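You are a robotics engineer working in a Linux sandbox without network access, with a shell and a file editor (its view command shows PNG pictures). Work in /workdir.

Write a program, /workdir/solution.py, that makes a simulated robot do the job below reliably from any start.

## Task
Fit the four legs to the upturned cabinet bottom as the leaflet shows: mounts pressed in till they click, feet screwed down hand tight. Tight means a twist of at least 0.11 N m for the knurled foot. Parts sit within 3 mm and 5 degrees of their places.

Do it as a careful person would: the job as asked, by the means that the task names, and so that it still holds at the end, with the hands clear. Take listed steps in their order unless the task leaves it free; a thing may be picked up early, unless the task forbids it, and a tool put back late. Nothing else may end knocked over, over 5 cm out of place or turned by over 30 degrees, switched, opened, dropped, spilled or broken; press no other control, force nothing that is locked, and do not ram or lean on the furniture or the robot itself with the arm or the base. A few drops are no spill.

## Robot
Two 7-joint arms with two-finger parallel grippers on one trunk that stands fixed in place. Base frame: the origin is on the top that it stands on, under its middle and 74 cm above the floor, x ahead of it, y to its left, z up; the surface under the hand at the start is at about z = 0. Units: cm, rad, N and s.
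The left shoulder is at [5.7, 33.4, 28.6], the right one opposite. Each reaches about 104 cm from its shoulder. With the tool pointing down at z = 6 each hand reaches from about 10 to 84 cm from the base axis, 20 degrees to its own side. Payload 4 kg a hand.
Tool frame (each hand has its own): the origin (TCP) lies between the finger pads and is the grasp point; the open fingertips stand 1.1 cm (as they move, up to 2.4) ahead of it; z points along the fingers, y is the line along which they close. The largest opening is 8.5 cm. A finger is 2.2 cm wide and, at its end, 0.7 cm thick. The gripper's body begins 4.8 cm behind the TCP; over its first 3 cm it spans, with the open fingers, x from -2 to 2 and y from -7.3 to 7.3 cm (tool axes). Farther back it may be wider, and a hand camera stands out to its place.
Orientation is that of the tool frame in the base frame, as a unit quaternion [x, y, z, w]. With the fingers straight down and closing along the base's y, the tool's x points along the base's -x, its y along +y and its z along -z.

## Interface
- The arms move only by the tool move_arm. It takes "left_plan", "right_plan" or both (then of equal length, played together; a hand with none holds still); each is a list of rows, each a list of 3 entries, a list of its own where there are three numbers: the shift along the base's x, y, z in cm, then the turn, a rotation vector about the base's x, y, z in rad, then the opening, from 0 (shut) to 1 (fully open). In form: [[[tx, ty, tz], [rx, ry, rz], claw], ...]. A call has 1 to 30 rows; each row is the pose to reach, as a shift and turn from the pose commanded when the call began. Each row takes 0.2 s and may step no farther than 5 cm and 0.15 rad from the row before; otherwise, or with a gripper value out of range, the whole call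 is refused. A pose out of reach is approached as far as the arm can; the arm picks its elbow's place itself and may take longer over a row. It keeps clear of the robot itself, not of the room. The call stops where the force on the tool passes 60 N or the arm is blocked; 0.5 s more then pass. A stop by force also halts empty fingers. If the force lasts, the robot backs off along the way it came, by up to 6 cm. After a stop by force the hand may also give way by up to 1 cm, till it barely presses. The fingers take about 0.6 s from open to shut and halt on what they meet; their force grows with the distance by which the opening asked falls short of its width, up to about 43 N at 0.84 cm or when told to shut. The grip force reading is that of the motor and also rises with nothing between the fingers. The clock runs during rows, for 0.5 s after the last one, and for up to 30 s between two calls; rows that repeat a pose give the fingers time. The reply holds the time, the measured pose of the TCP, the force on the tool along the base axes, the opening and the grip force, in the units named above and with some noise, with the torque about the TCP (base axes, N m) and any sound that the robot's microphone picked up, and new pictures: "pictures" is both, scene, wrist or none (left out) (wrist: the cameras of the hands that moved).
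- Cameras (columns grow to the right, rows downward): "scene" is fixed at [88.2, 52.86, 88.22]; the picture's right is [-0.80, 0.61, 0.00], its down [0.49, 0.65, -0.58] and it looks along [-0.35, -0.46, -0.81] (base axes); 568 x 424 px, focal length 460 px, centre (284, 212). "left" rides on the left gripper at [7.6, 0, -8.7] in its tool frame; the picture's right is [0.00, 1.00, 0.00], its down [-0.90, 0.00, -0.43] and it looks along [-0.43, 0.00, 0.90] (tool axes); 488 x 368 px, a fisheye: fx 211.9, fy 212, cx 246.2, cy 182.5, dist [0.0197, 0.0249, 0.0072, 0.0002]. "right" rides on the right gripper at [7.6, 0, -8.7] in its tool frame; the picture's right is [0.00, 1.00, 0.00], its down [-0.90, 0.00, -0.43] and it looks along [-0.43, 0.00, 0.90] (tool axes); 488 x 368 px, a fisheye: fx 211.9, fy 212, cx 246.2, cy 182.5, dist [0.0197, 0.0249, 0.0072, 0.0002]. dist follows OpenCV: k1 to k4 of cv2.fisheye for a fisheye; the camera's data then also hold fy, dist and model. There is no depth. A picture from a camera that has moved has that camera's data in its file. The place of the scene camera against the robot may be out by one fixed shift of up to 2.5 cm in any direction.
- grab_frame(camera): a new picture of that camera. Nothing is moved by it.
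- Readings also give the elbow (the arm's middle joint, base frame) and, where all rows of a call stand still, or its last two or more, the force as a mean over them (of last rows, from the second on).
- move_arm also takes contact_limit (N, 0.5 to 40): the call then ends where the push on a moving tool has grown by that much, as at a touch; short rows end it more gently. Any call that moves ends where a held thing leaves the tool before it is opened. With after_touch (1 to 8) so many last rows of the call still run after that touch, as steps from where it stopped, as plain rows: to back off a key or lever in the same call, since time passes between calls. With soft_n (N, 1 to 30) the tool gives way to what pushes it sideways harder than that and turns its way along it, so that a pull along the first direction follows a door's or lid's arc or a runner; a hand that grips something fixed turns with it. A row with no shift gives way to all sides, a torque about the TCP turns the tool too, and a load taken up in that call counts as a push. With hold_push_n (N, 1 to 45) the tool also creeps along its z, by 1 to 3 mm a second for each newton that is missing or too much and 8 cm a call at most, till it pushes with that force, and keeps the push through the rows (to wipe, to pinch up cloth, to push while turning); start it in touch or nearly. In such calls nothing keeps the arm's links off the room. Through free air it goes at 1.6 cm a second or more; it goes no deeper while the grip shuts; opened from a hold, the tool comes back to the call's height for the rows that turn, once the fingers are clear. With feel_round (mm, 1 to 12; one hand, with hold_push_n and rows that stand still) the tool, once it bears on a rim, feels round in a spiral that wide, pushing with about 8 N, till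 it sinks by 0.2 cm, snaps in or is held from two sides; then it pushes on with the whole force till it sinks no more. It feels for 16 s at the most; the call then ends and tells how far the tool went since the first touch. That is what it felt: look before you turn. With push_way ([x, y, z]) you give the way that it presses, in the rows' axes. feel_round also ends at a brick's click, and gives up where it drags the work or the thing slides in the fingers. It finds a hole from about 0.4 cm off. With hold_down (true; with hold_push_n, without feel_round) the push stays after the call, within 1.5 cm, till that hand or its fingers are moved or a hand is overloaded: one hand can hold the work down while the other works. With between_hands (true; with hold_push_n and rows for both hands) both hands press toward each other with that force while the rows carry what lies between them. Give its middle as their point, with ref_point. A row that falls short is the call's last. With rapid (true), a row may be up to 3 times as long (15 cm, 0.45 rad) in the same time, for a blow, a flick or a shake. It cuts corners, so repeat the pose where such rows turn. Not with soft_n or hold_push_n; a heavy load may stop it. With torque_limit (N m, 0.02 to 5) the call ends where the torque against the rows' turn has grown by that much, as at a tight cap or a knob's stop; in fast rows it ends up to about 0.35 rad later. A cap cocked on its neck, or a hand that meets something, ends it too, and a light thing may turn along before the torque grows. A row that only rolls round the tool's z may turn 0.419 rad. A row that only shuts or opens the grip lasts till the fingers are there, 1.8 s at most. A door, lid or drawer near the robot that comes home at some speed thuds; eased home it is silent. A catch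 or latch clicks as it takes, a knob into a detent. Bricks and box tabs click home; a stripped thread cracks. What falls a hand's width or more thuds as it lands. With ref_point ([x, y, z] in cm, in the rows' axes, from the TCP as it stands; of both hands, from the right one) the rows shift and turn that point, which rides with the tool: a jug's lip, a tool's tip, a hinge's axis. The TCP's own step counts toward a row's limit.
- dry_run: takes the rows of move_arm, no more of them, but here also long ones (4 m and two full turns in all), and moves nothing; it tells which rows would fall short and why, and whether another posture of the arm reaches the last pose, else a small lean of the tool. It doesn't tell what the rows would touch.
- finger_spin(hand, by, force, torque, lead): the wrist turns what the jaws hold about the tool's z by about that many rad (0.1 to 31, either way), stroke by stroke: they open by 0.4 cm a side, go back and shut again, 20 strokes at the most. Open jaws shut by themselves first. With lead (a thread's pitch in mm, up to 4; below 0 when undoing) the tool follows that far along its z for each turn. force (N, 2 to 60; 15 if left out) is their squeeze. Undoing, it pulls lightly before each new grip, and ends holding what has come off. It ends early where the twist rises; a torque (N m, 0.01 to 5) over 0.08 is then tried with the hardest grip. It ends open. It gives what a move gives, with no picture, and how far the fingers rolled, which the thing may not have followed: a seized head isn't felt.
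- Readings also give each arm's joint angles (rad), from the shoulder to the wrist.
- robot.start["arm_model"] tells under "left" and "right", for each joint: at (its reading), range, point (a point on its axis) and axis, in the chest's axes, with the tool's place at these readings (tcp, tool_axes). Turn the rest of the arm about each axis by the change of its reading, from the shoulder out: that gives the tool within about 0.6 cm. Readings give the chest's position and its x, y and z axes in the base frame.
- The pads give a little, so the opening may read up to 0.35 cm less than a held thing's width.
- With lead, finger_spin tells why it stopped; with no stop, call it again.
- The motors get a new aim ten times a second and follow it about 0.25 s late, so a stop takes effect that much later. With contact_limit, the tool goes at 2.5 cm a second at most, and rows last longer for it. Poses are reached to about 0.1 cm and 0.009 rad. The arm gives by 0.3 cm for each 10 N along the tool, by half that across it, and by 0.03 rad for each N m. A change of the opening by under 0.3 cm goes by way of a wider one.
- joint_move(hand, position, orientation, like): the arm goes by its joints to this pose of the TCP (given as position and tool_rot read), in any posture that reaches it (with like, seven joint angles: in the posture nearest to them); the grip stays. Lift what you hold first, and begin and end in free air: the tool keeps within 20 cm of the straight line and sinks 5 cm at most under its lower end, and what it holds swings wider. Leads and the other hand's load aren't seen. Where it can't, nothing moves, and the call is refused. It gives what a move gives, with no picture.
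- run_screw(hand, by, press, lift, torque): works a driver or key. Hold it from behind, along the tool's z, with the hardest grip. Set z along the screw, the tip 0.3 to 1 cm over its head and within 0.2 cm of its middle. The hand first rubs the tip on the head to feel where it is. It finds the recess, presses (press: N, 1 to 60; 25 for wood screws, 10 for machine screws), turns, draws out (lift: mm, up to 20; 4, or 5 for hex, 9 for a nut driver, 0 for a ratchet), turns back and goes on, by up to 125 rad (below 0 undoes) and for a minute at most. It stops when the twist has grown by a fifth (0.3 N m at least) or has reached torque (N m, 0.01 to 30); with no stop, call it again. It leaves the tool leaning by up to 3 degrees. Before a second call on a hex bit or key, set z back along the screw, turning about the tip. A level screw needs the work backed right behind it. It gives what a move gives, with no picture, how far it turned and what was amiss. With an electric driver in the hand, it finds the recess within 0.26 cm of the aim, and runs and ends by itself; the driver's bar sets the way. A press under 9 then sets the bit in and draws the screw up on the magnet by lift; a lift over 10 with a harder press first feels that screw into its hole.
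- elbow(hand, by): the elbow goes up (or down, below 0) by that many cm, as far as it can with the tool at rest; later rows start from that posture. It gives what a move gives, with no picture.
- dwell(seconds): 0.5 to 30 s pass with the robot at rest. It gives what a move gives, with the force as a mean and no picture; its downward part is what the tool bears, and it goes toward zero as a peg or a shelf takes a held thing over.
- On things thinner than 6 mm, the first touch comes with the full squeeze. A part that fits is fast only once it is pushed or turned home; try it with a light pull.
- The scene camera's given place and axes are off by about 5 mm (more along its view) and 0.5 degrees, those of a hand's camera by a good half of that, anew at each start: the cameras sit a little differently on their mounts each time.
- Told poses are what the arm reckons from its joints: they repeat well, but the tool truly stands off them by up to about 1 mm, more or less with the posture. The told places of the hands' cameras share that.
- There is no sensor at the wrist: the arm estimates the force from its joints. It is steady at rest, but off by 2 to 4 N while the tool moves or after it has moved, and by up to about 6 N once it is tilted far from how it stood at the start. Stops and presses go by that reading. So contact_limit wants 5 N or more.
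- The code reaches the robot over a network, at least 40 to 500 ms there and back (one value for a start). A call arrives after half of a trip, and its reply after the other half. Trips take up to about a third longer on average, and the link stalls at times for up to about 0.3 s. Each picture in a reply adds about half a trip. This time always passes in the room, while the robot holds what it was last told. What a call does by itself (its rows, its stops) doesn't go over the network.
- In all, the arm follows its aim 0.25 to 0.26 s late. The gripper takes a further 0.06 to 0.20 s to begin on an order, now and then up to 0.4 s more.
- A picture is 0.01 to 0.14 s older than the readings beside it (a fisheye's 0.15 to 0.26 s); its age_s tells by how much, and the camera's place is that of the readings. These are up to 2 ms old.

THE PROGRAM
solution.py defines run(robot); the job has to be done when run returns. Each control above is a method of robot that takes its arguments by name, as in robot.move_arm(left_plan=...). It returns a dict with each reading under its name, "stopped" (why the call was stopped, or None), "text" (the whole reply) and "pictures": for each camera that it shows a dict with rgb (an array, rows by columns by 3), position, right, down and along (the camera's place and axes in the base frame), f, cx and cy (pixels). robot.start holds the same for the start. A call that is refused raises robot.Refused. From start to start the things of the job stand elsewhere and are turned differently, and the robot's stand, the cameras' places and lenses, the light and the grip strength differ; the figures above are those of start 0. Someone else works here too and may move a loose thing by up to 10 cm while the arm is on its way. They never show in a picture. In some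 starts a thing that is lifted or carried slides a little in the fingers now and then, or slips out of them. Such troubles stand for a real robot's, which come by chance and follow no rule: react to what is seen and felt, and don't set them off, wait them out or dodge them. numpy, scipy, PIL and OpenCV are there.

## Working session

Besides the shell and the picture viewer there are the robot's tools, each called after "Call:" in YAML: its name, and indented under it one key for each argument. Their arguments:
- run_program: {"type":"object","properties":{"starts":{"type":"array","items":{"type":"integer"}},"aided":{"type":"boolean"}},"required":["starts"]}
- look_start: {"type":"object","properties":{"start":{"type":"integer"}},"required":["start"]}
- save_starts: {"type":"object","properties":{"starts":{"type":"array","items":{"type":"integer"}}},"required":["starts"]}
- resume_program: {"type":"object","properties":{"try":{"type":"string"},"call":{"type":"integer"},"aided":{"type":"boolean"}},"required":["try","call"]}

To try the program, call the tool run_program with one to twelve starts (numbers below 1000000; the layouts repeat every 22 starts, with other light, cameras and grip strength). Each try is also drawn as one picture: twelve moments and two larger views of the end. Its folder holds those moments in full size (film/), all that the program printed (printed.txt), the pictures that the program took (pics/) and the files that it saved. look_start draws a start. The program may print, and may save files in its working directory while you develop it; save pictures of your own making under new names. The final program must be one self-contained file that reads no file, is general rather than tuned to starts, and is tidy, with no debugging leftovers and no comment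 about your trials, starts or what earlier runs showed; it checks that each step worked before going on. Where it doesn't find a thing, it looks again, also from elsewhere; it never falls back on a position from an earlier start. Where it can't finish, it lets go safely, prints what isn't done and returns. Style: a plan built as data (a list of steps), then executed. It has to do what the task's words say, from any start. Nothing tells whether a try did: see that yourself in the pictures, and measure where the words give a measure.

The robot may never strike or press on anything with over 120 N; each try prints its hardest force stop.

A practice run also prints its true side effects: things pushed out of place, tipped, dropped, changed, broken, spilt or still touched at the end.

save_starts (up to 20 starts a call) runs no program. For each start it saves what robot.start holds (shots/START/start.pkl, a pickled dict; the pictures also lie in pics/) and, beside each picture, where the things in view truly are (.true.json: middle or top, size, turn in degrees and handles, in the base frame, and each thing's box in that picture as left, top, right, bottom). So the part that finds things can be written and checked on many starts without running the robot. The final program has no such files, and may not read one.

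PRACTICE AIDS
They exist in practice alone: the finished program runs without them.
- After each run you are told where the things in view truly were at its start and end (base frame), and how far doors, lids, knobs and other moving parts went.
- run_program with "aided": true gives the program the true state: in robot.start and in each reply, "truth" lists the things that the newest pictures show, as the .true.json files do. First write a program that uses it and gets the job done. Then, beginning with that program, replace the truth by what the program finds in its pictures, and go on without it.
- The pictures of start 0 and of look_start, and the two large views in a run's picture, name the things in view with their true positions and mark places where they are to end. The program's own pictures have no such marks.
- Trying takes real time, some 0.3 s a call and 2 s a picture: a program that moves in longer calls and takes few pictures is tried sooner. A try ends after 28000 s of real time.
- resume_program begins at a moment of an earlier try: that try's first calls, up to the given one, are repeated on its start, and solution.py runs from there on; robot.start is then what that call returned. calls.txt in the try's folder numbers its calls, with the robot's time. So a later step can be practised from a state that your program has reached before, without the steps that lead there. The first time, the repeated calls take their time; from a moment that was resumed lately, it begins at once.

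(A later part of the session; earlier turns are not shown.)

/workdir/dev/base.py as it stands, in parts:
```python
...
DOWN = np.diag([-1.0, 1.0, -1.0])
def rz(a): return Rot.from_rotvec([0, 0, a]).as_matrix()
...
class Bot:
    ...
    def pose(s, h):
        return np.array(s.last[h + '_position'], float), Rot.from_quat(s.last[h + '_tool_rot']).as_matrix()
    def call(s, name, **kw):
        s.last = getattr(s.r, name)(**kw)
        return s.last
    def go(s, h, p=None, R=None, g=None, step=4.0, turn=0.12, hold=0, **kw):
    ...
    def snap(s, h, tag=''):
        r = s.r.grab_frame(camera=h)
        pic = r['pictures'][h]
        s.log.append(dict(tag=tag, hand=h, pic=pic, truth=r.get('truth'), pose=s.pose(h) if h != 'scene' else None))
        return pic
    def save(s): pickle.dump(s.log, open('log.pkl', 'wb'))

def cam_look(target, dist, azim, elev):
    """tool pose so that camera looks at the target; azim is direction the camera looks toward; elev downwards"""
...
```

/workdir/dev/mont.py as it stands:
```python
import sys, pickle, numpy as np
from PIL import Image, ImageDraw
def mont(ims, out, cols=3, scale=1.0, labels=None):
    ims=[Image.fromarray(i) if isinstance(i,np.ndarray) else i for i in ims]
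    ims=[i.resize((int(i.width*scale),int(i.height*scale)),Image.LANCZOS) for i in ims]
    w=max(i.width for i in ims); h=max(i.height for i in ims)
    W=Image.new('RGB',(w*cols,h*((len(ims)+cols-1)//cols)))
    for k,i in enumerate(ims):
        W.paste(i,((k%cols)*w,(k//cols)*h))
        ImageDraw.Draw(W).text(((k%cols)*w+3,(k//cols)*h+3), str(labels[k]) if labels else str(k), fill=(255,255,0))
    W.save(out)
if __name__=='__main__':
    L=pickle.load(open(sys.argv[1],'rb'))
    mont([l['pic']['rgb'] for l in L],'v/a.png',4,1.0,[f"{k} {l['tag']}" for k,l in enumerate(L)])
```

View /workdir/v/a.png

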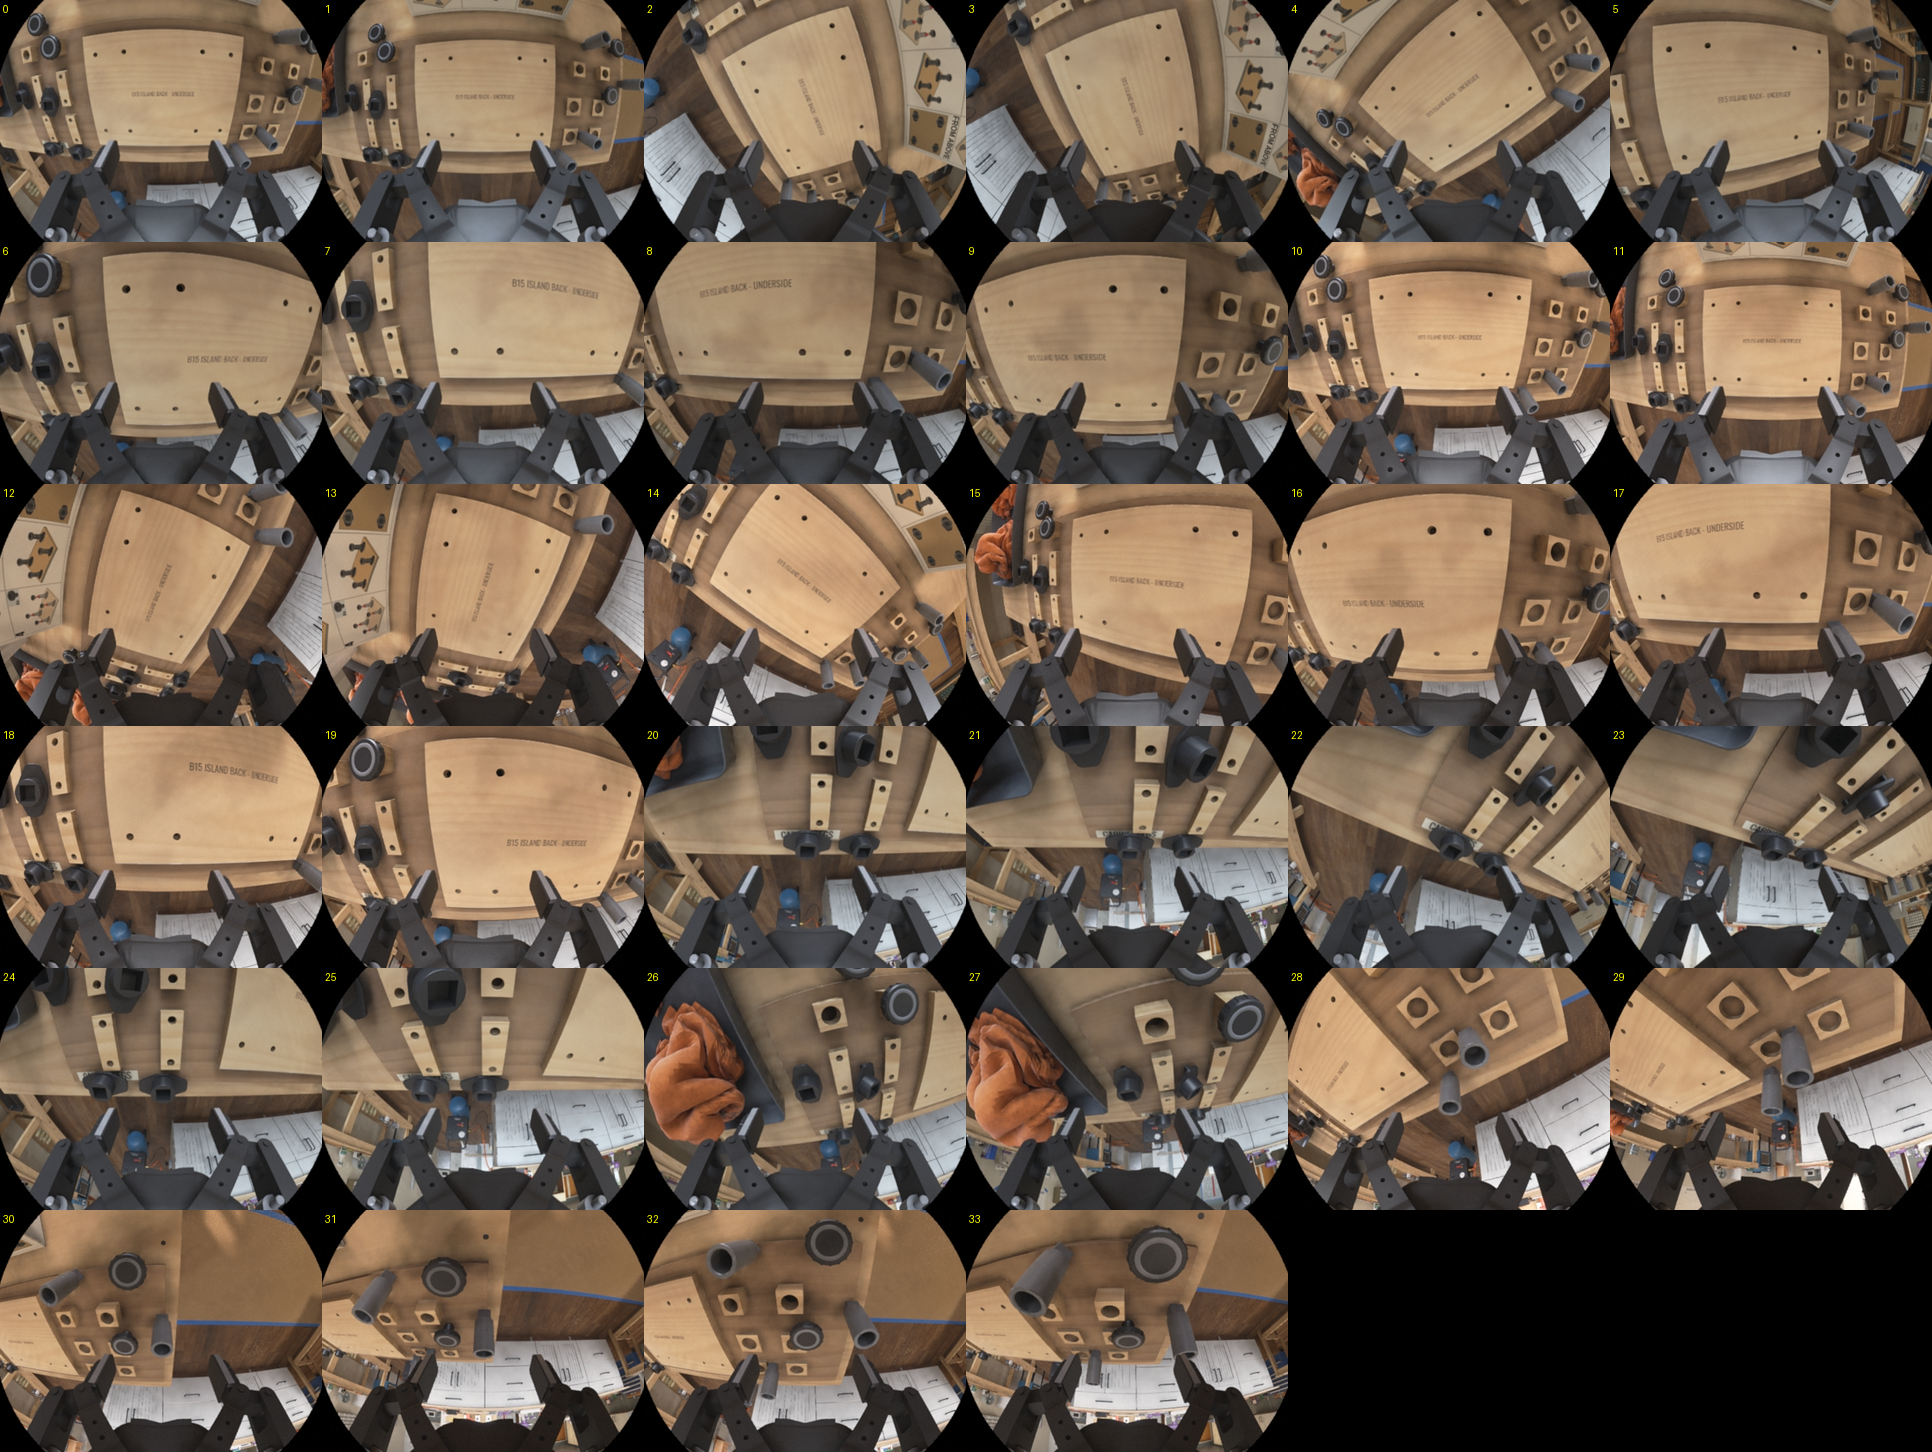

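```bash
cd /workdir && cat > dev/cal0.py <<'EOF'
import pickle, numpy as np, cv2, math
from scipy.spatial.transform import Rotation as Rot
from scipy.optimize import least_squares
from scipy import ndimage as ndi
def rv(v): return Rot.from_rotvec(v).as_matrix()
class View:
    def __init__(s, pic):
        s.rgb = pic['rgb']; s.p0 = np.array(pic['position'], float)
        R = np.stack([pic['right'], pic['down'], pic['along']], 1).astype(float)
        u,_,vt=np.linalg.svd(R); s.R0 = u@vt
        s.p, s.R = s.p0, s.R0
        s.f = np.array([pic['f'], pic.get('fy', pic['f'])]); s.c = np.array([pic['cx'], pic['cy']], float); s.k = pic.get('dist')
        s.gray = s.rgb.astype(np.float32).mean(2)
    def fix(s, x):
        s.p = s.p0 + s.R0 @ x[:3]; s.R = s.R0 @ rv(x[3:6]); return s
    def proj(s, P):
        q = (np.asarray(P) - s.p) @ s.R
        r = np.hypot(q[..., 0], q[..., 1]) + 1e-9
        th = np.arctan2(r, q[..., 2]); t2 = th*th
        d = th * (1 + t2*(s.k[0] + t2*(s.k[1] + t2*(s.k[2] + t2*s.k[3]))))
        return q[..., :2] * (d / r)[..., None] * s.f + s.c
    def ray(s, uv):
        m = (np.asarray(uv, float) - s.c) / s.f; d = np.linalg.norm(m, axis=-1) + 1e-9
        th = d.copy()
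        for _ in range(12):
            t2 = th*th
            th = th - (th*(1 + t2*(s.k[0] + t2*(s.k[1] + t2*(s.k[2] + t2*s.k[3])))) - d)/(1 + t2*(3*s.k[0] + t2*(5*s.k[1] + t2*(7*s.k[2] + t2*9*s.k[3]))))
        return np.concatenate([m * (np.sin(th) / d)[..., None], np.cos(th)[..., None]], -1) @ s.R.T
    def plane(s, uv, z):
        r = s.ray(uv); return s.p + r * ((z - s.p[2]) / r[..., 2])[..., None]
    def sample(s, img, uv):
        return ndi.map_coordinates(img, [uv[..., 1], uv[..., 0]], order=1, mode='nearest')
def hole(v, h):
    g = np.arange(-1.3, 1.31, 0.05); X, Y = np.meshgrid(g, g, indexing='ij')
    c = np.array(h, float)
    for it in range(3):
        P = c + np.stack([X, Y, 0*X], -1); uv = v.proj(P)
        if uv.min() < 2 or uv[..., 0].max() > 485 or uv[..., 1].max() > 365: return None
        I = v.sample(v.gray, uv); r = np.hypot(X, Y)
        ring = I[(r > 1.0) & (r < 1.3)]; bg = np.median(ring)
        if np.percentile(ring, 3) < 0.75 * bg: return None
        m = I[r < 1.0].min()
        if m > 0.65 * bg: return None
        w = np.clip((0.85*bg - I) / (0.2*bg), 0, 1) * (r < 1.0)
        c = c + [np.sum(w*X)/w.sum(), np.sum(w*Y)/w.sum(), 0]
    return v.proj(c), math.sqrt(w.sum()*0.0025/math.pi)
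if __name__ == '__main__':
    L = pickle.load(open('runs/005_start0/log.pkl', 'rb'))
    H0 = np.array([[53+sx*10.5, 3+sy*y, 2.7] for sx in (-1, 1) for sy in (-1, 1) for y in (8.6, 15)])
    v = View(L[0]['pic'])
    print(v.plane(np.array([[149,78],[188,78],[307,77],[345,77],[163,200],[196,202],[298,203],[332,201]]), 2.7))
    H0 = v.plane(np.array([[149,78],[188,78],[307,77],[345,77],[163,200],[196,202],[298,203],[332,201]]), 2.7)
    cal={}
    for hand in ('right', 'left'):
        V = [View(l['pic']) for l in L if l['hand'] == hand and l['tag'] == 'panel']
        x = np.zeros(6+24+3); x[6:30] = H0.ravel()
        f0=V[0].f.copy(); c0=V[0].c.copy()
        for it in range(2):
            obs = []
            for i, v in enumerate(V):
                v.fix(x)
                for j, h in enumerate(x[6:30].reshape(8, 3)):
                    o = hole(v, h)
                    if o: obs.append((i, j, *o))
            def res(x):
                H = x[6:30].reshape(8, 3)
                for v in V: v.fix(x); v.f=f0*(1+x[30]*0); v.c=c0+x[31:33]*0
                return np.concatenate([V[i].proj(H[j]) - uv for i, j, uv, _ in obs]+[x[30:]*0.01])
            r = least_squares(res, x, loss='soft_l1', f_scale=0.5); x = r.x
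        print(hand, len(obs), 'rms', np.sqrt(np.mean(r.fun**2)), x[:3].round(3), np.degrees(x[3:6]).round(2), x[30:], np.median([o[3] for o in obs]))
        print(x[6:30].reshape(8, 3).round(2)); cal[hand]=x[:6]
        e=res(x)[:-3].reshape(-1,2)
        for i in range(len(V)): print(i, e[[o[0]==i for o in obs]].mean(0).round(2), e[[o[0]==i for o in obs]].std(0).round(2))
    pickle.dump(cal,open('dev/cal_0.pkl','wb'))
EOF
python3 dev/cal0.py
```

```text
[[ 43.18559201 -10.21527547   2.7       ]
 [ 43.75864095  -4.62277946   2.7       ]
 [ 43.61638019  11.01826551   2.7       ]
 [ 43.05089757  16.50585633   2.7       ]
 [ 62.10749548 -10.63123534   2.7       ]
 [ 62.38584907  -5.00526134   2.7       ]
 [ 62.61179448  11.28605634   2.7       ]
 [ 62.36925793  17.14881125   2.7       ]]
right 55 rms 0.1552009028138781 [-0.113 -0.06  -0.432] [-0.49  0.08 -0.05] [0. 0. 0.] 0.5084013239411854
[[-202.92  307.72  424.13]
 [  43.75   -4.95    2.54]
 [  43.77   11.04    2.64]
 [1053.18  284.06 1362.4 ]
 [  62.16  -11.39    2.57]
 [  62.16   -4.98    2.59]
 [  62.13   11.04    2.67]
 [  62.13   17.43    2.68]]
0 [0.22 0.11] [0.06 0.11]
1 [ 0.05 -0.1 ] [0.03 0.04]
2 [0.01 0.05] [0.14 0.08]
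3 [ 0.01 -0.02] [0.09 0.08]
4 [ 0.1 -0. ] [0.16 0.18]
5 [-0.09 -0.09] [0.11 0.07]
6 [-0.07  0.07] [0.17 0.14]
7 [-0.23 -0.06] [0.05 0.09]
8 [-0.01 -0.18] [0.09 0.1 ]
9 [-0.03  0.18] [0.12 0.19]
left 49 rms 0.13709413925010097 [ 0.103 -0.272  0.057] [-0.2   0.09 -0.18] [0. 0. 0.] 0.5122373151963298
[[ 43.71 -10.34   3.28]
 [ 43.66  -4.93   2.65]
 [ 43.67  11.06   2.67]
 [ 43.67  17.42   2.71]
 [ 61.03  -9.37   2.13]
 [ 62.04  -4.96   2.69]
 [ 62.04  11.05   2.69]
 [ 62.06  17.46   2.68]]
0 [-0.01  0.12] [0.05 0.06]
1 [ 0.13 -0.03] [0.07 0.06]
2 [ 0.01 -0.01] [0.22 0.09]
3 [0.03 0.01] [0.09 0.08]
4 [-0.01  0.06] [0.09 0.1 ]
5 [ 0.02 -0.04] [0.18 0.05]
6 [0.01 0.05] [0.16 0.09]
7 [-0.08 -0.12] [0.25 0.06]
8 [0.14 0.02] [0.1  0.08]
9 [-0.2 -0.1] [0.12 0.09]
```

```bash
cd /workdir && cat >> dev/base.py <<'EOF'

def brief(r, h, tag=''):
    extra = [l for l in r['text'].split('\n') if not l.startswith(('left_', 'right_', 'chest', 'clock', 'left joints', 'right joints'))]
    print(tag, r.get('clock'), r[h + '_position'], r[h + '_tool_rot'], 'F', r[h + '_wrist_force'], 'M', r[h + '_moment'], 'op', r[h + '_opening'], r[h + '_gripper_force'], r['stopped'], extra)
def things(robot, name):
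    return [(t['centre'], t['yaw'], t['tilt']) for t in robot.grab_frame(camera='scene')['truth'] if t['name'] == name]
def still(b, h, n, **kw):
    return b.call('move_arm', **{h + '_plan': [[[0, 0, 0], [0, 0, 0], b.grip[h]]] * n}, **kw)
EOF
cat > dev/e3.py <<'EOF'
def run(robot):
    b = Bot(robot)
    h = 'right'
    R = rz(math.radians(85 - 90)) @ DOWN
    b.go(h, [69.9, -33.5, 12], R, g=0.75); b.go(h, [69.9, -33.5, 5.0], R, hold=1); b.snap(h, 'pre')
    brief(b.go(h, g=0, hold=4), h, 'grip'); b.snap(h, 'grip')
    b.go(h, [69.9, -33.5, 15]); brief(b.go(h, [58, -5, 20], DOWN, hold=1), h, 'up'); b.snap(h, 'held')
    print(things(robot, 'leg mount'))
    # show to the left camera
    R2 = rv([math.pi / 2 * 0.8, 0, 0]) @ DOWN
    for k, (Rr, el) in enumerate([(DOWN, 0.25), (rz(-math.pi/2) @ DOWN, 0.25), (rv([0.9, 0, 0]) @ rz(-math.pi/2) @ DOWN, 0.25), (rv([1.4, 0, 0]) @ rz(-math.pi/2) @ DOWN, 0.25)]):
        brief(b.go(h, [58, -5, 24], Rr, hold=1), h, 'show')
        p, Rl = cam_look([58, -5, 22.5], 17, -math.pi / 2, el)
        brief(b.go('left', p + [0, 8, 0], Rl), 'left'); brief(b.go('left', p, Rl, hold=1), 'left'); b.snap('left', 'side')
        b.log[-1]['other'] = b.pose(h)
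        b.go('left', p + [0, 8, 0], Rl)
    b.go('left', [50, 35, 25], DOWN)
    b.go(h, [62.15, -8.18, 10], DOWN, hold=1); b.snap(h, 'hover')
    b.go(h, [62.15, -8.18, 7.2], DOWN, hold=1); b.snap(h, 'hover')
    brief(b.go(h, [62.15, -8.18, 5.0], DOWN, step=0.3, contact_limit=8), h, 'touch'); b.snap(h, 'touch')
    print(things(robot, 'leg mount'))
    brief(still(b, h, 10, hold_push_n=15, feel_round=3), h, 'feel'); b.snap(h, 'feel')
    print(things(robot, 'leg mount'))
    brief(still(b, h, 10, hold_push_n=30), h, 'push'); b.snap(h, 'push')
    print(things(robot, 'leg mount'))
    brief(still(b, h, 10, hold_push_n=45), h, 'push'); b.snap(h, 'push')
    print(things(robot, 'leg mount'), things(robot, 'cabinet bottom panel'))
    brief(b.go(h, g=0.75, hold=3), h, 'open')
    b.go(h, [62.15, -8.18, 12], hold=1); b.snap(h, 'done')
    b.save()
EOF
cat dev/base.py dev/e3.py > solution.py
```

```text
(no output)
```

Call:
run_program:
  starts: [0]
  aided: true

```text
start 0: the program ran to its end; ended at 82 s after 50 calls; force stops 0; side effects: none; picture: runs/006_start0/film.png
truly, at the start (base frame, cm): cabinet leg middle [37.4, 31.0, 5.2], turned 36.0 degrees; cabinet leg middle [63.3, 30.8, 5.2], turned 87.0 degrees; cabinet leg middle [68.6, 23.7, 5.2], turned 92.0 degrees; cabinet leg middle [47.0, 46.4, 5.2], turned 87.0 degrees; leg mount middle [71.0, -23.1, 2.0], turned -89.0 degrees; leg mount middle [69.9, -33.5, 2.9], turned 85.0 degrees; leg mount middle [54.1, -27.4, 2.8], turned -12.0 degrees; leg mount middle [51.4, -37.9, 2.9], turned 1.0 degrees; knurled foot middle [40.5, -22.0, 3.1], turned 90.0 degrees; knurled foot middle [33.9, -26.8, 2.0], turned 0.0 degrees; knurled foot middle [51.0, 38.9, 2.9], turned -39.0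 degrees; knurled foot middle [36.7, 41.5, 2.9], turned -62.0 degrees; cabinet bottom panel middle [53.0, 3.0, 1.8], turned 90.0 degrees; leg job board middle [53.5, 3.0, 1.9], turned 90.0 degrees; leg leaflet middle [20.5, 4.2, 13.3], turned 89.0 degrees
truly, at the end (base frame, cm): cabinet leg middle [37.4, 31.0, 5.2], turned 37.0 degrees; cabinet leg middle [63.3, 30.8, 5.2], turned 87.0 degrees; cabinet leg middle [68.6, 23.7, 5.2], turned 92.0 degrees; cabinet leg middle [47.0, 46.4, 5.2], turned 87.0 degrees; leg mount middle [71.0, -23.1, 2.0], turned -89.0 degrees; leg mount middle [61.9, -8.3, 3.5], turned 90.0 degrees; leg mount middle [54.1, -27.4, 2.8], turned -12.0 degrees; leg mount middle [51.4, -37.9, 2.9], turned 1.0 degrees; knurled foot middle [40.5, -22.0, 3.1], turned 90.0 degrees; knurled foot middle [33.9, -26.8, 2.0], turned 0.0 degrees; knurled foot middle [51.0, 38.9, 2.9], turned -38.0 degrees; knurled foot middle [36.7, 41.5, 2.9], turned -62.0 degrees; leg job board middle [53.5, 3.0, 1.9], turned 90.0 degrees; cabinet bottom panel middle [52.8, 2.9, 1.8], turned 90.0 degrees; leg leaflet middle [20.5, 4.2, 13.3], turned 89.0 degrees
 short by 1.3 cm and 0.087 rad)']
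 31.8 [55.29, 12.07, 27.93] [0.527, 0.774, -0.249, 0.247] F [2.2, 0.8, 0.2] M [-0.09, 0.14, 0.09] op 8.53 0.1 None ['left hand out of reach, approached as far as the arm can: row 1 (row 1: joint 6, 7 at its end (1 is at the shoulder); short by 3.0 cm and 0.087 rad)']
show 35.2 [58.06, -5.01, 23.99] [0.542, 0.537, 0.458, -0.456] F [0.5, 1.1, 0.7] M [-0.05, 0.07, -0.18] op 4.03 42.8 None []
 36.2 [55.29, 12.1, 27.96] [0.527, 0.774, -0.248, 0.247] F [2.5, -0.8, 0.2] M [0.15, 0.24, 0.06] op 8.53 0.1 None ['left hand out of reach, approached as far as the arm can: row 1 (row 1: joint 6, 7 at its end (1 is at the shoulder); short by 1.3 cm and 0.087 rad)']
 37.2 [55.32, 12.01, 27.97] [0.527, 0.774, -0.248, 0.247] F [3.8, -1.0, -0.9] M [0.1, 0.33, -0.07] op 8.53 0.0 None ['left hand out of reach, approached as far as the arm can: row 1 (row 1: joint 7 at its end (1 is at the shoulder); short by 3.0 cm and 0.087 rad)']
touch 50.7 [62.24, -8.21, 5.68] [0.003, 1.0, 0.0, -0.002] F [1.2, -0.4, 1.0] M [-0.15, -0.12, 0.08] op 4.03 42.5 stopped in row 8 (right hand): the force on the tool changed by as much as was asked; the commanded pose now lies on the row's line, as far along as the tool got ['heard: snap', "stopped in row 8 (right hand): the force on the tool changed by as much as was asked; the commanded pose now lies on the row's line, as far along as the tool got"]
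[([71.0, -23.1, 2.0], -89.0, 0), ([62.2, -8.2, 3.5], 90.0, 0), ([54.1, -27.4, 2.8], -12.0, 29), ([51.4, -37.9, 2.9], 0.0, 0)]
feel 69.1 [62.15, -8.3, 5.6] [-0.003, 1.0, 0.0, 0.001] F [-3.2, -1.2, 9.1] M [0.18, 0.04, 0.19] op 4.03 42.9 None ['the right tool went since the first touch: [-0.09, -0.09, -0.08]']
[([71.0, -23.1, 2.0], -89.0, 0), ([62.0, -8.3, 3.5], 90.0, 0), ([54.1, -27.4, 2.8], -12.0, 29), ([51.4, -37.9, 2.9], 1.0, 0)]
push 72.8 [62.16, -8.28, 5.58] [0.0, 1.0, -0.004, 0.002] F [-11.0, -5.2, 29.3] M [-0.17, 0.18, 0.15] op 4.03 42.9 None []
[([71.0, -23.1, 2.0], -89.0, 0), ([62.0, -8.3, 3.5], 90.0, 0), ([54.1, -27.4, 2.8], -12.0, 29), ([51.4, -37.9, 2.9], 1.0, 0)]
push 76.5 [62.22, -8.28, 5.48] [0.002, 1.0, -0.002, 0.002] F [-18.9, -9.0, 45.6] M [-0.23, 0.27, 0.07] op 4.03 42.6 None []
[([71.0, -23.1, 2.0], -89.0, 0), ([62.0, -8.3, 3.5], 90.0, 0), ([54.1, -27.4, 2.8], -12.0, 29), ([51.4, -37.9, 2.9], 1.0, 0)] [([52.8, 2.9, 1.8], 90.0, 0)]
open 80.3 [62.25, -8.29, 5.44] [0.003, 1.0, -0.002, 0.001] F [-1.8, 1.0, -0.8] M [-0.09, -0.32, -0.01] op 6.4 0.2 None []
```

```bash
cd /workdir && head -c 3500 runs/006_start0/printed.txt; python3 -c "
import sys; sys.path.insert(0,'dev')
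from mont import *
L=pickle.load(open('runs/006_start0/log.pkl','rb'))
mont([l['pic']['rgb'] for l in L],'v/a.png',4,1,[l['tag'] for l in L])
"
```

```text
grip 6.7 [69.9, -33.49, 5.08] [0.045, 0.999, 0.0, 0.0] F [-0.6, 0.2, -1.7] M [-0.1, -0.1, -0.05] op 4.03 42.9 None []
up 11.4 [57.97, -4.99, 20.01] [-0.004, 1.0, 0.0, 0.0] F [-1.4, 1.1, -0.6] M [-0.05, -0.38, -0.12] op 4.03 42.5 None []
[([71.0, -23.1, 2.0], -89.0, 0), ([57.9, -5.0, 17.8], 91.0, 0), ([54.1, -27.4, 2.8], -12.0, 29), ([51.4, -37.9, 2.9], 1.0, 0)]
show 13.6 [57.99, -5.01, 23.98] [0.001, 1.0, 0.0, 0.0] F [-0.4, 1.7, -2.2] M [-0.2, -0.03, -0.1] op 4.03 42.6 None []
 17.2 [55.32, 12.62, 28.03] [0.524, 0.776, -0.248, 0.246] F [2.8, -1.0, 0.4] M [0.07, 0.24, 0.12] op 8.53 0.1 None ['left hand out of reach, approached as far as the arm can: row 12 (row 12: joint 7 at its end (1 is at the shoulder); short by 0.5 cm and 0.035 rad)']
 18.3 [55.32, 12.46, 28.03] [0.527, 0.775, -0.248, 0.245] F [2.5, -0.2, -1.4] M [0.0, 0.32, 0.16] op 8.53 0.0 None ['left hand out of reach, approached as far as the arm can: row 1 (row 1: joint 7 at its end (1 is at the shoulder); short by 3.1 cm and 0.087 rad)']
show 23.6 [57.98, -5.03, 23.99] [0.708, 0.707, -0.001, 0.002] F [-1.2, 1.1, 0.5] M [-0.16, -0.31, -0.03] op 4.03 42.8 None []
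 24.6 [55.33, 12.47, 28.06] [0.527, 0.775, -0.247, 0.246] F [3.2, -0.2, -1.1] M [0.1, 0.34, 0.09] op 8.53 0.1 None ['left hand out of reach, approached as far as the arm can: row 1 (row 1: joint 7 at its end (1 is at the shoulder); short by 1.3 cm and 0.087 rad)']
 25.6 [55.33, 12.47, 27.96] [0.527, 0.775, -0.247, 0.246] F [2.5, -1.4, -0.4] M [0.33, 0.11, 0.14] op 8.53 0.0 None ['left hand out of reach, approached as far as the arm can: row 1 (row 1: joint 7 at its end (1 is at the shoulder); short by 3.1 cm and 0.087 rad)']
show 29.6 [57.99, -5.0, 24.04] [0.636, 0.638, 0.306, -0.309] F [-0.5, 0.4, 1.1] M [-0.03, -0.06, -0.13] op 4.03 42.6 None []
 30.6 [55.34, 12.47, 27.96] [0.527, 0.775, -0.247, 0.246] F [2.3, -1.0, -1.1] M [0.28, 0.18, 0.18] op 8.53 0.1 None ['left hand out of reach, approached as far as the arm can: row 1 (row 1: joint 7 at its end (1 is at the shoulder); short by 1.3 cm and 0.087 rad)']
 31.8 [55.29, 12.07, 27.93] [0.527, 0.774, -0.249, 0.247] F [2.2, 0.8, 0.2] M [-0.09, 0.14, 0.09] op 8.53 0.1 None ['left hand out of reach, approached as far as the arm can: row 1 (row 1: joint 6, 7 at its end (1 is at the shoulder); short by 3.0 cm and 0.087 rad)']
show 35.2 [58.06, -5.01, 23.99] [0.542, 0.537, 0.458, -0.456] F [0.5, 1.1, 0.7] M [-0.05, 0.07, -0.18] op 4.03 42.8 None []
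 36.2 [55.29, 12.1, 27.96] [0.527, 0.774, -0.248, 0.247] F [2.5, -0.8, 0.2] M [0.15, 0.24, 0.06] op 8.53 0.1 None ['left hand out of reach, approached as far as the arm can: row 1 (row 1: joint 6, 7 at its end (1 is at the shoulder); short by 1.3 cm and 0.087 rad)']
 37.2 [55.32, 12.01, 27.97] [0.527, 0.774, -0.248, 0.247] F [3.8, -1.0, -0.9] M [0.1, 0.33, -0.07] op 8.53 0.0 None ['left hand out of reach, approached as far as the arm can: row 1 (row 1: joint 7 at its end (1 is at the shoulder); short by 3.0 cm and 0.087 rad)']
touch 50.7 [62.24, -8.21, 5.68] [0.003, 1.0, 0.0, -0.002] F [1.2, -0.4, 1.0] M [-0.15, -0.12, 0.08] op 4.03 42.5 stopped in row 8 (right hand): the force on the tool changed by as much as was asked; the commanded pose now lies on the row's line, as far along as the tool got ['heard: snap', "stopped in row 8 (right hand): the force on the tool changed by as much as was asked; the commanded pose now lies on the row's line, as far along as the tool got"]
[([71.0, -23.1, 2.0], -89.0, 0), ([62.2, -8.2, 3.5], 90.0
```

View /workdir/v/a.png

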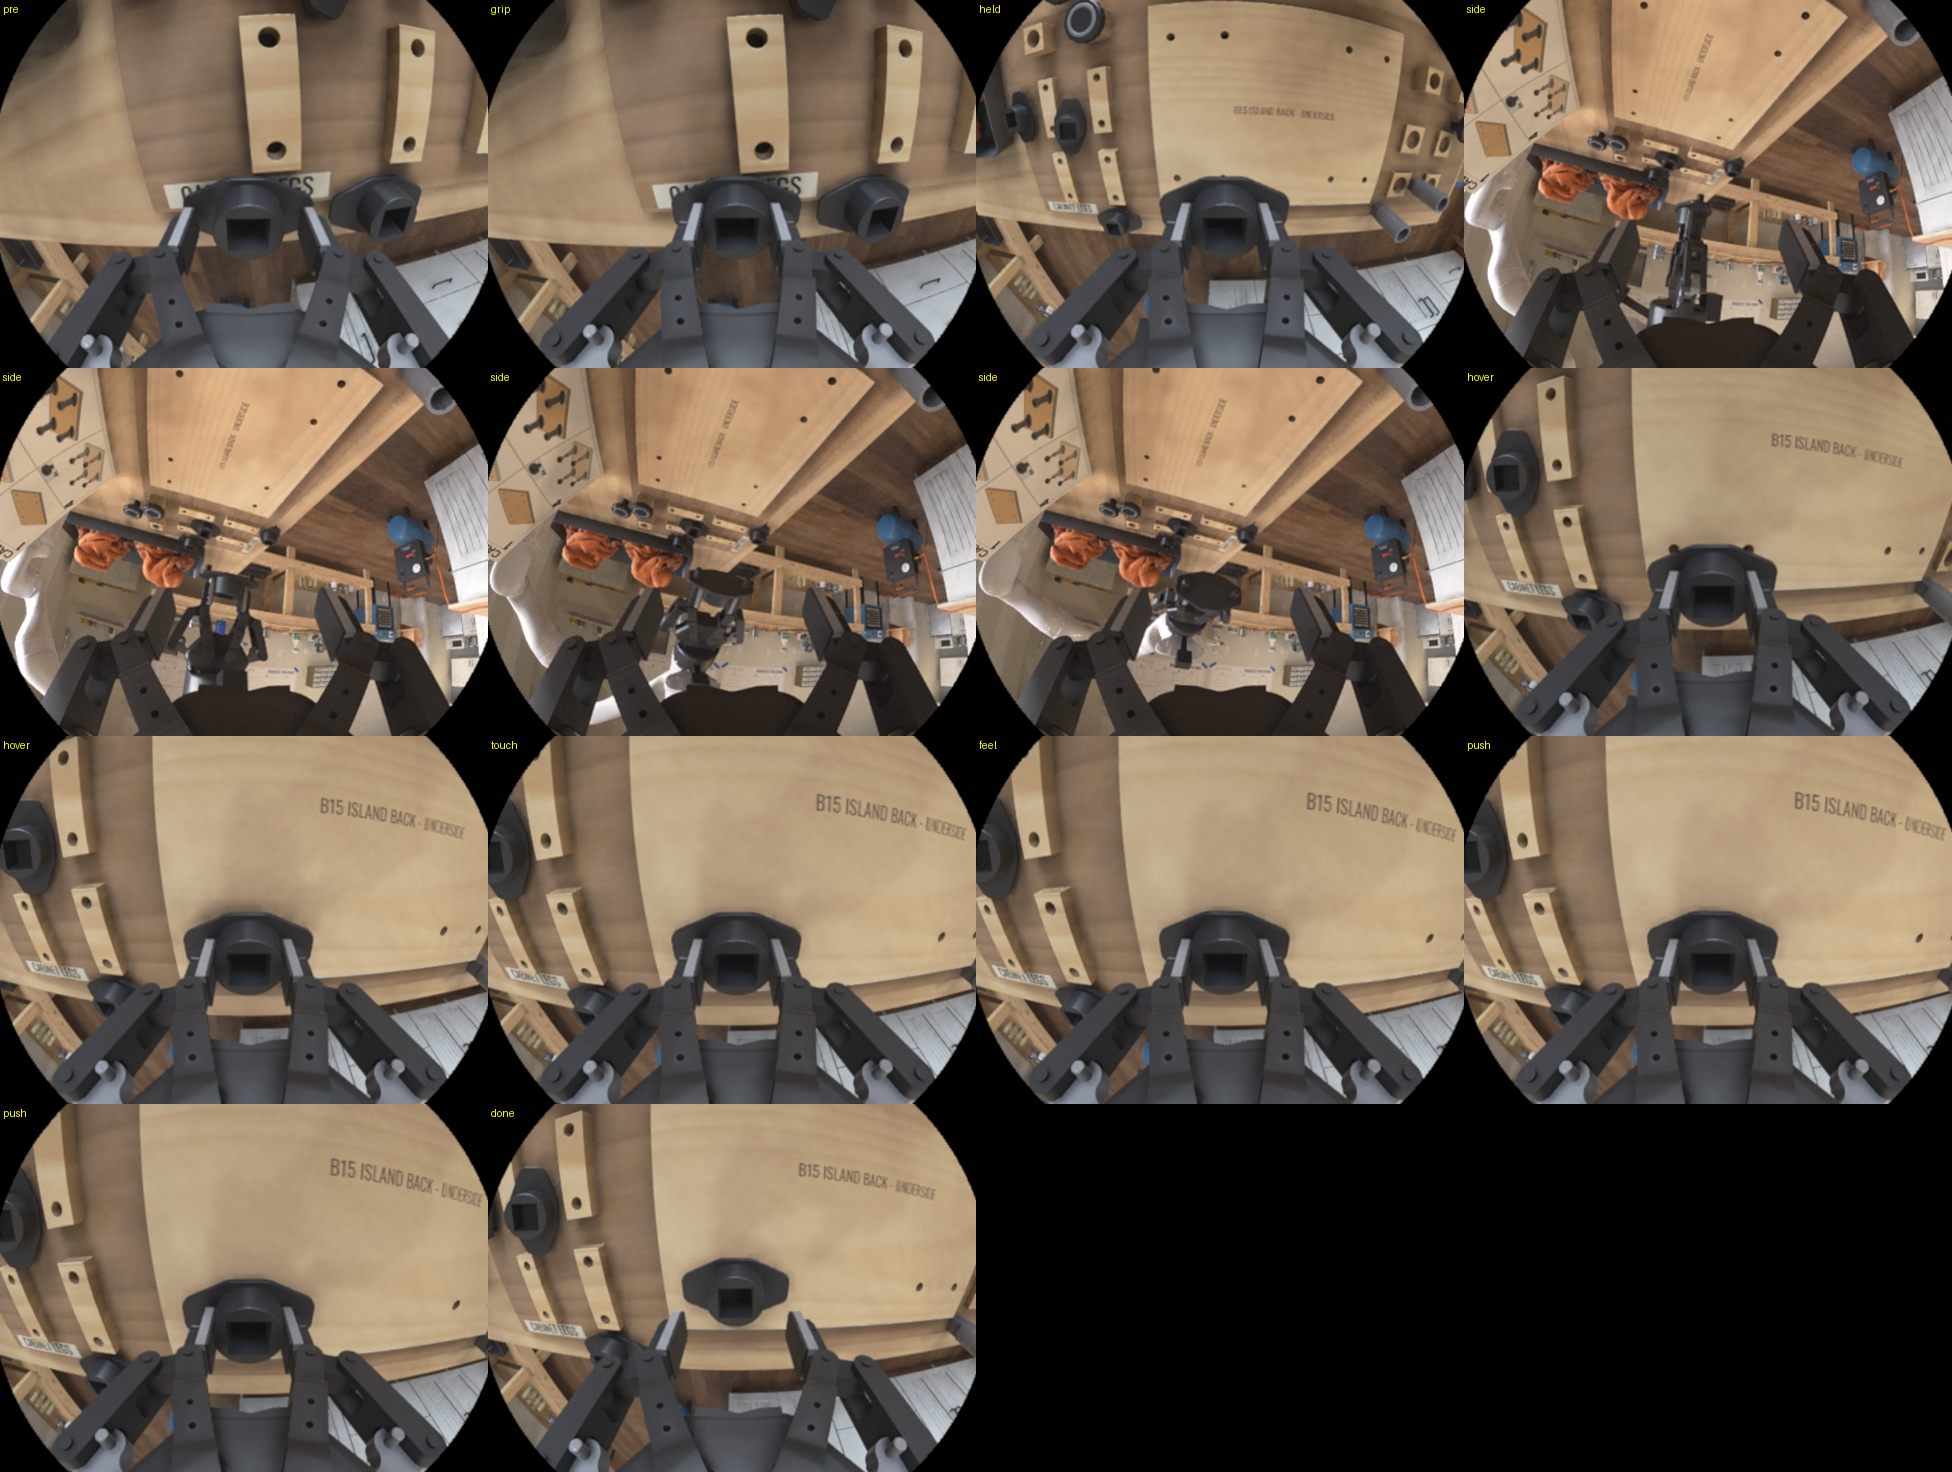

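```bash
cd /workdir && tail -3 runs/006_start0/calls.txt; cat > dev/e4.py <<'EOF'
def run(robot):
    b = Bot(robot)
    b.go('right', [50, -35, 22])
    h = 'left'
    R = rz(math.radians(-3)) @ DOWN
    b.go(h, [63.3, 30.8, 16], R, g=0.7, hold=1); b.snap(h, 'pre'); b.go(h, [63.3, 30.8, 8.4], R, hold=1); b.snap(h, 'pre')
    brief(b.go(h, g=0, hold=4), h, 'grip'); b.snap(h, 'grip')
    b.go(h, [63.3, 30.8, 20]); brief(b.go(h, [58, -5, 20], DOWN, hold=1), h, 'up'); b.snap(h, 'held')
    print(things(robot, 'cabinet leg'))
    T = [62.0, -8.27]
    b.go(h, T + [17], DOWN, hold=1); b.snap(h, 'hover')
    b.go(h, T + [13.6], DOWN, hold=1); b.snap(h, 'hover')
    brief(b.go(h, T + [10], DOWN, step=0.3, contact_limit=8), h, 'touch'); b.snap(h, 'touch')
    print(things(robot, 'cabinet leg'))
    brief(still(b, h, 10, hold_push_n=20), h, 'push'); b.snap(h, 'push')
    print(things(robot, 'cabinet leg'))
    brief(still(b, h, 10, hold_push_n=35), h, 'push'); b.snap(h, 'push')
    print(things(robot, 'cabinet leg'), things(robot, 'cabinet bottom panel'))
    brief(b.go(h, g=0.75, hold=3), h, 'open')
    b.go(h, T + [20], hold=1); b.snap(h, 'done')
    b.go(h, [51, 38.9, 20], g=0.9); b.go(h, [51, 38.9, 12], hold=1); b.snap(h, 'pre')
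    b.go(h, [51, 38.9, 5.3], hold=1); b.snap(h, 'pre')
    brief(b.go(h, g=0, hold=4), h, 'grip'); b.snap(h, 'grip')
    b.go(h, [51, 38.9, 22]); b.go(h, T + [22], hold=1); b.snap(h, 'held')
    print(things(robot, 'knurled foot'))
    b.go(h, T + [17], DOWN, hold=1); b.snap(h, 'hover')
    brief(b.go(h, T + [12], DOWN, step=0.3, contact_limit=6), h, 'touch'); b.snap(h, 'touch')
    print(things(robot, 'knurled foot'))
    b.save()
    for k in range(4):
        brief(b.call('finger_spin', hand=h, by=3.14, force=20, torque=0.2, lead=3), h, 'spin'); b.snap(h, 'spin')
        print(things(robot, 'knurled foot'), things(robot, 'cabinet bottom panel'))
    b.save()
EOF
cat dev/base.py dev/e4.py > solution.py
```

```text
48 80.3 s move_arm
49 81.7 s move_arm
50 82.0 s grab_frame
```

Call:
resume_program:
  try: "runs/006_start0"
  call: 49
  aided: true

```text
start 0: the program ran to its end; ended at 242 s after 60 calls; force stops 0; side effects: none; picture: runs/007_start0/film.png
truly, at the start (base frame, cm): cabinet leg middle [37.4, 31.0, 5.2], turned 36.0 degrees; cabinet leg middle [63.3, 30.8, 5.2], turned 87.0 degrees; cabinet leg middle [68.6, 23.7, 5.2], turned 92.0 degrees; cabinet leg middle [47.0, 46.4, 5.2], turned 87.0 degrees; leg mount middle [71.0, -23.1, 2.0], turned -89.0 degrees; leg mount middle [69.9, -33.5, 2.9], turned 85.0 degrees; leg mount middle [54.1, -27.4, 2.8], turned -12.0 degrees; leg mount middle [51.4, -37.9, 2.9], turned 1.0 degrees; knurled foot middle [40.5, -22.0, 3.1], turned 90.0 degrees; knurled foot middle [33.9, -26.8, 2.0], turned 0.0 degrees; knurled foot middle [51.0, 38.9, 2.9], turned -39.0 degrees; knurled foot middle [36.7, 41.5, 2.9], turned -62.0 degrees; cabinet bottom panel middle [53.0, 3.0, 1.8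], turned 90.0 degrees; leg job board middle [53.5, 3.0, 1.9], turned 90.0 degrees; leg leaflet middle [20.5, 4.2, 13.3], turned 89.0 degrees
truly, at the end (base frame, cm): cabinet leg middle [37.4, 31.0, 5.2], turned 37.0 degrees; cabinet leg middle [61.9, -8.3, 7.5], turned 87.0 degrees; cabinet leg middle [68.6, 23.7, 5.2], turned 92.0 degrees; cabinet leg middle [47.0, 46.4, 5.2], turned 87.0 degrees; leg mount middle [71.0, -23.2, 2.0], turned -90.0 degrees; leg mount middle [61.9, -8.3, 3.5], turned 90.0 degrees; leg mount middle [54.1, -27.4, 2.8], turned -12.0 degrees; leg mount middle [51.4, -37.9, 2.9], turned 1.0 degrees; knurled foot middle [40.5, -22.0, 3.1], turned 90.0 degrees; knurled foot middle [33.9, -26.8, 2.0], turned 0.0 degrees; knurled foot middle [61.9, -8.3, 11.9], turned -35.0 degrees; knurled foot middle [36.7, 41.5, 2.9], turned -62.0 degrees; cabinet bottom panel middle [52.8, 2.9, 1.8], turned 90.0 degrees; leg job board middle [53.5, 3.0, 1.9], turned 90.0 degrees; crew t-shirt middle [41.9, -56.7, 4.6], its own corners (two of the hem, then the upper outer ends) [[28.6, -57.1, 0.6], [42.7, -55.2, 0.5], [32.4, -66.9, 0.8], [33.9, -51.2, 0.5]], the middle of its top edge [55.2, -59.9, 1.3], 14% lying open; washing tray middle [28.0, -58.5, 2.5], turned 90.0 degrees
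, 5.2], 92.0, 0), ([47.0, 46.4, 5.2], 87.0, 0)]
push 110.8 [62.08, -8.41, 10.44] [0.002, 1.0, -0.002, 0.004] F [-8.7, 4.3, 34.1] M [0.36, 0.04, 0.08] op 3.41 42.7 None []
[([37.4, 31.0, 5.2], 37.0, 0), ([62.0, -8.4, 7.4], 90.0, 1), ([68.6, 23.7, 5.2], 92.0, 0), ([47.0, 46.4, 5.2], 87.0, 0)] [([52.8, 2.9, 1.8], 90.0, 0)]
open 114.6 [62.07, -8.42, 10.38] [0.002, 1.0, -0.002, 0.004] F [1.9, -0.5, 1.4] M [0.02, 0.24, -0.01] op 6.37 0.0 None []
grip 126.1 [50.99, 38.89, 5.37] [0.002, 1.0, 0.0, -0.001] F [1.6, -0.8, -0.2] M [0.24, 0.15, 0.08] op 5.33 42.9 None []
[([40.5, -22.0, 3.1], 90.0, 0), ([33.9, -26.8, 2.0], 0.0, 0), ([62.0, -8.2, 19.4], -39.0, 0), ([36.7, 41.5, 2.9], -62.0, 0)]
touch 137.9 [62.04, -8.35, 15.2] [0.002, 1.0, 0.0, -0.003] F [0.6, -0.3, 1.1] M [0.09, 0.05, 0.03] op 5.33 42.5 stopped in row 9 (left hand): the force on the tool changed by as much as was asked; the commanded pose now lies on the row's line, as far along as the tool got ["stopped in row 9 (left hand): the force on the tool changed by as much as was asked; the commanded pose now lies on the row's line, as far along as the tool got"]
[([40.5, -22.0, 3.1], 90.0, 0), ([33.9, -26.8, 2.0], 0.0, 0), ([62.1, -8.3, 12.7], -39.0, 1), ([36.7, 41.5, 2.9], -62.0, 0)]
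spin 163.0 [61.97, -8.32, 15.09] [-0.003, 1.0, -0.003, -0.007] F [1.6, -1.4, 0.4] M [0.32, 0.2, -0.04] op 6.55 0.1 None ['fingers rolled: 3.142', 'strokes: 3']
[([40.5, -22.0, 3.1], 90.0, 0), ([33.9, -26.8, 2.0], 0.0, 0), ([61.9, -8.3, 12.5], 143.0, 0), ([36.7, 41.5, 2.9], -62.0, 0)] [([52.8, 2.9, 1.8], 90.0, 0)]
spin 188.7 [61.99, -8.44, 14.95] [-0.002, 1.0, 0.002, -0.005] F [0.3, 0.4, 1.4] M [0.06, -0.2, 0.03] op 6.6 0.2 None ['fingers rolled: 3.142', 'strokes: 3']
[([40.5, -22.0, 3.1], 90.0, 0), ([33.9, -26.8, 2.0], 0.0, 0), ([61.9, -8.3, 12.3], -37.0, 0), ([36.7, 41.5, 2.9], -62.0, 0)] [([52.8, 2.9, 1.8], 90.0, 0)]
spin 214.6 [62.01, -8.39, 14.82] [-0.002, 1.0, 0.004, -0.004] F [0.7, 0.2, 0.7] M [0.01, 0.0, 0.03] op 6.6 0.0 None ['fingers rolled: 3.142', 'strokes: 3']
[([40.5, -22.0, 3.1], 90.0, 0), ([33.9, -26.8, 2.0], 0.0, 0), ([61.9, -8.3, 12.1], 144.0, 0), ([36.7, 41.5, 2.9], -62.0, 0)] [([52.8, 2.9, 1.8], 90.0, 0)]
spin 240.5 [62.08, -8.4, 14.75] [0.0, 1.0, 0.003, -0.003] F [0.7, 0.9, 0.5] M [0.14, -0.01, 0.04] op 6.63 0.1 None ['fingers rolled: 3.142', 'strokes: 3']
[([40.5, -22.0, 3.1], 90.0, 0), ([33.9, -26.8, 2.0], 0.0, 0), ([61.9, -8.3, 11.9], -35.0, 0), ([36.7, 41.5, 2.9], -62.0, 0)] [([52.8, 2.9, 1.8], 90.0, 0)]
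```

```bash
cd /workdir && head -c 2500 runs/007_start0/printed.txt; python3 -c "
import sys; sys.path.insert(0,'dev')
from mont import *
L=pickle.load(open('runs/007_start0/log.pkl','rb'))
mont([l['pic']['rgb'] for l in L],'v/a.png',5,0.8,[l['tag'] for l in L])
"
```

```text
grip 90.8 [63.25, 30.82, 8.46] [0.028, 1.0, 0.0, 0.0] F [1.1, -0.3, -0.6] M [0.11, 0.1, -0.03] op 3.41 42.6 None []
up 95.7 [58.0, -5.08, 19.97] [0.0, 1.0, 0.001, 0.003] F [1.3, 0.7, -0.2] M [-0.05, 0.18, 0.01] op 3.41 42.8 None []
[([37.4, 31.0, 5.2], 37.0, 0), ([58.0, -5.0, 16.7], 90.0, 0), ([68.6, 23.7, 5.2], 92.0, 0), ([47.0, 46.4, 5.2], 87.0, 0)]
touch 103.5 [61.94, -8.3, 10.76] [0.002, 1.0, 0.0, -0.001] F [1.5, -0.4, 1.4] M [0.06, 0.15, 0.03] op 3.41 42.3 stopped in row 12 (left hand): the force on the tool changed by as much as was asked; the commanded pose now lies on the row's line, as far along as the tool got ["stopped in row 12 (left hand): the force on the tool changed by as much as was asked; the commanded pose now lies on the row's line, as far along as the tool got"]
[([37.4, 31.0, 5.2], 37.0, 0), ([62.0, -8.3, 7.5], 90.0, 0), ([68.6, 23.7, 5.2], 92.0, 0), ([47.0, 46.4, 5.2], 87.0, 0)]
push 107.1 [61.98, -8.37, 10.73] [0.003, 1.0, 0.0, 0.001] F [-3.4, 2.7, 18.8] M [0.19, 0.26, 0.01] op 3.41 42.5 None []
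[([37.4, 31.0, 5.2], 37.0, 0), ([62.0, -8.3, 7.4], 90.0, 0), ([68.6, 23.7, 5.2], 92.0, 0), ([47.0, 46.4, 5.2], 87.0, 0)]
push 110.8 [62.08, -8.41, 10.44] [0.002, 1.0, -0.002, 0.004] F [-8.7, 4.3, 34.1] M [0.36, 0.04, 0.08] op 3.41 42.7 None []
[([37.4, 31.0, 5.2], 37.0, 0), ([62.0, -8.4, 7.4], 90.0, 1), ([68.6, 23.7, 5.2], 92.0, 0), ([47.0, 46.4, 5.2], 87.0, 0)] [([52.8, 2.9, 1.8], 90.0, 0)]
open 114.6 [62.07, -8.42, 10.38] [0.002, 1.0, -0.002, 0.004] F [1.9, -0.5, 1.4] M [0.02, 0.24, -0.01] op 6.37 0.0 None []
grip 126.1 [50.99, 38.89, 5.37] [0.002, 1.0, 0.0, -0.001] F [1.6, -0.8, -0.2] M [0.24, 0.15, 0.08] op 5.33 42.9 None []
[([40.5, -22.0, 3.1], 90.0, 0), ([33.9, -26.8, 2.0], 0.0, 0), ([62.0, -8.2, 19.4], -39.0, 0), ([36.7, 41.5, 2.9], -62.0, 0)]
touch 137.9 [62.04, -8.35, 15.2] [0.002, 1.0, 0.0, -0.003] F [0.6, -0.3, 1.1] M [0.09, 0.05, 0.03] op 5.33 42.5 stopped in row 9 (left hand): the force on the tool changed by as much as was asked; the commanded pose now lies on the row's line, as far along as the tool got ["stopped in row 9 (left hand): the force on the tool changed by as much as was asked; the commanded pose now lies on the row's line, as far along as the tool got"]
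[([40.5, -22.0, 3.1], 90.0, 0), ([33.9, -26.8, 2.0], 0.0, 0), ([62.1, -8.3, 12.7], -39.0, 1), ([36.7, 41.5, 2.9], -62.0, 0)]
spin 163.0 [61.97, -8.32, 15.09] [-0.003, 1.0, -0.003, -0.007] F [1.6, -1.4, 0.4] M [0.32, 0.2, -0.04] op 6.55 0.1 None ['fingers rolled: 3.
```

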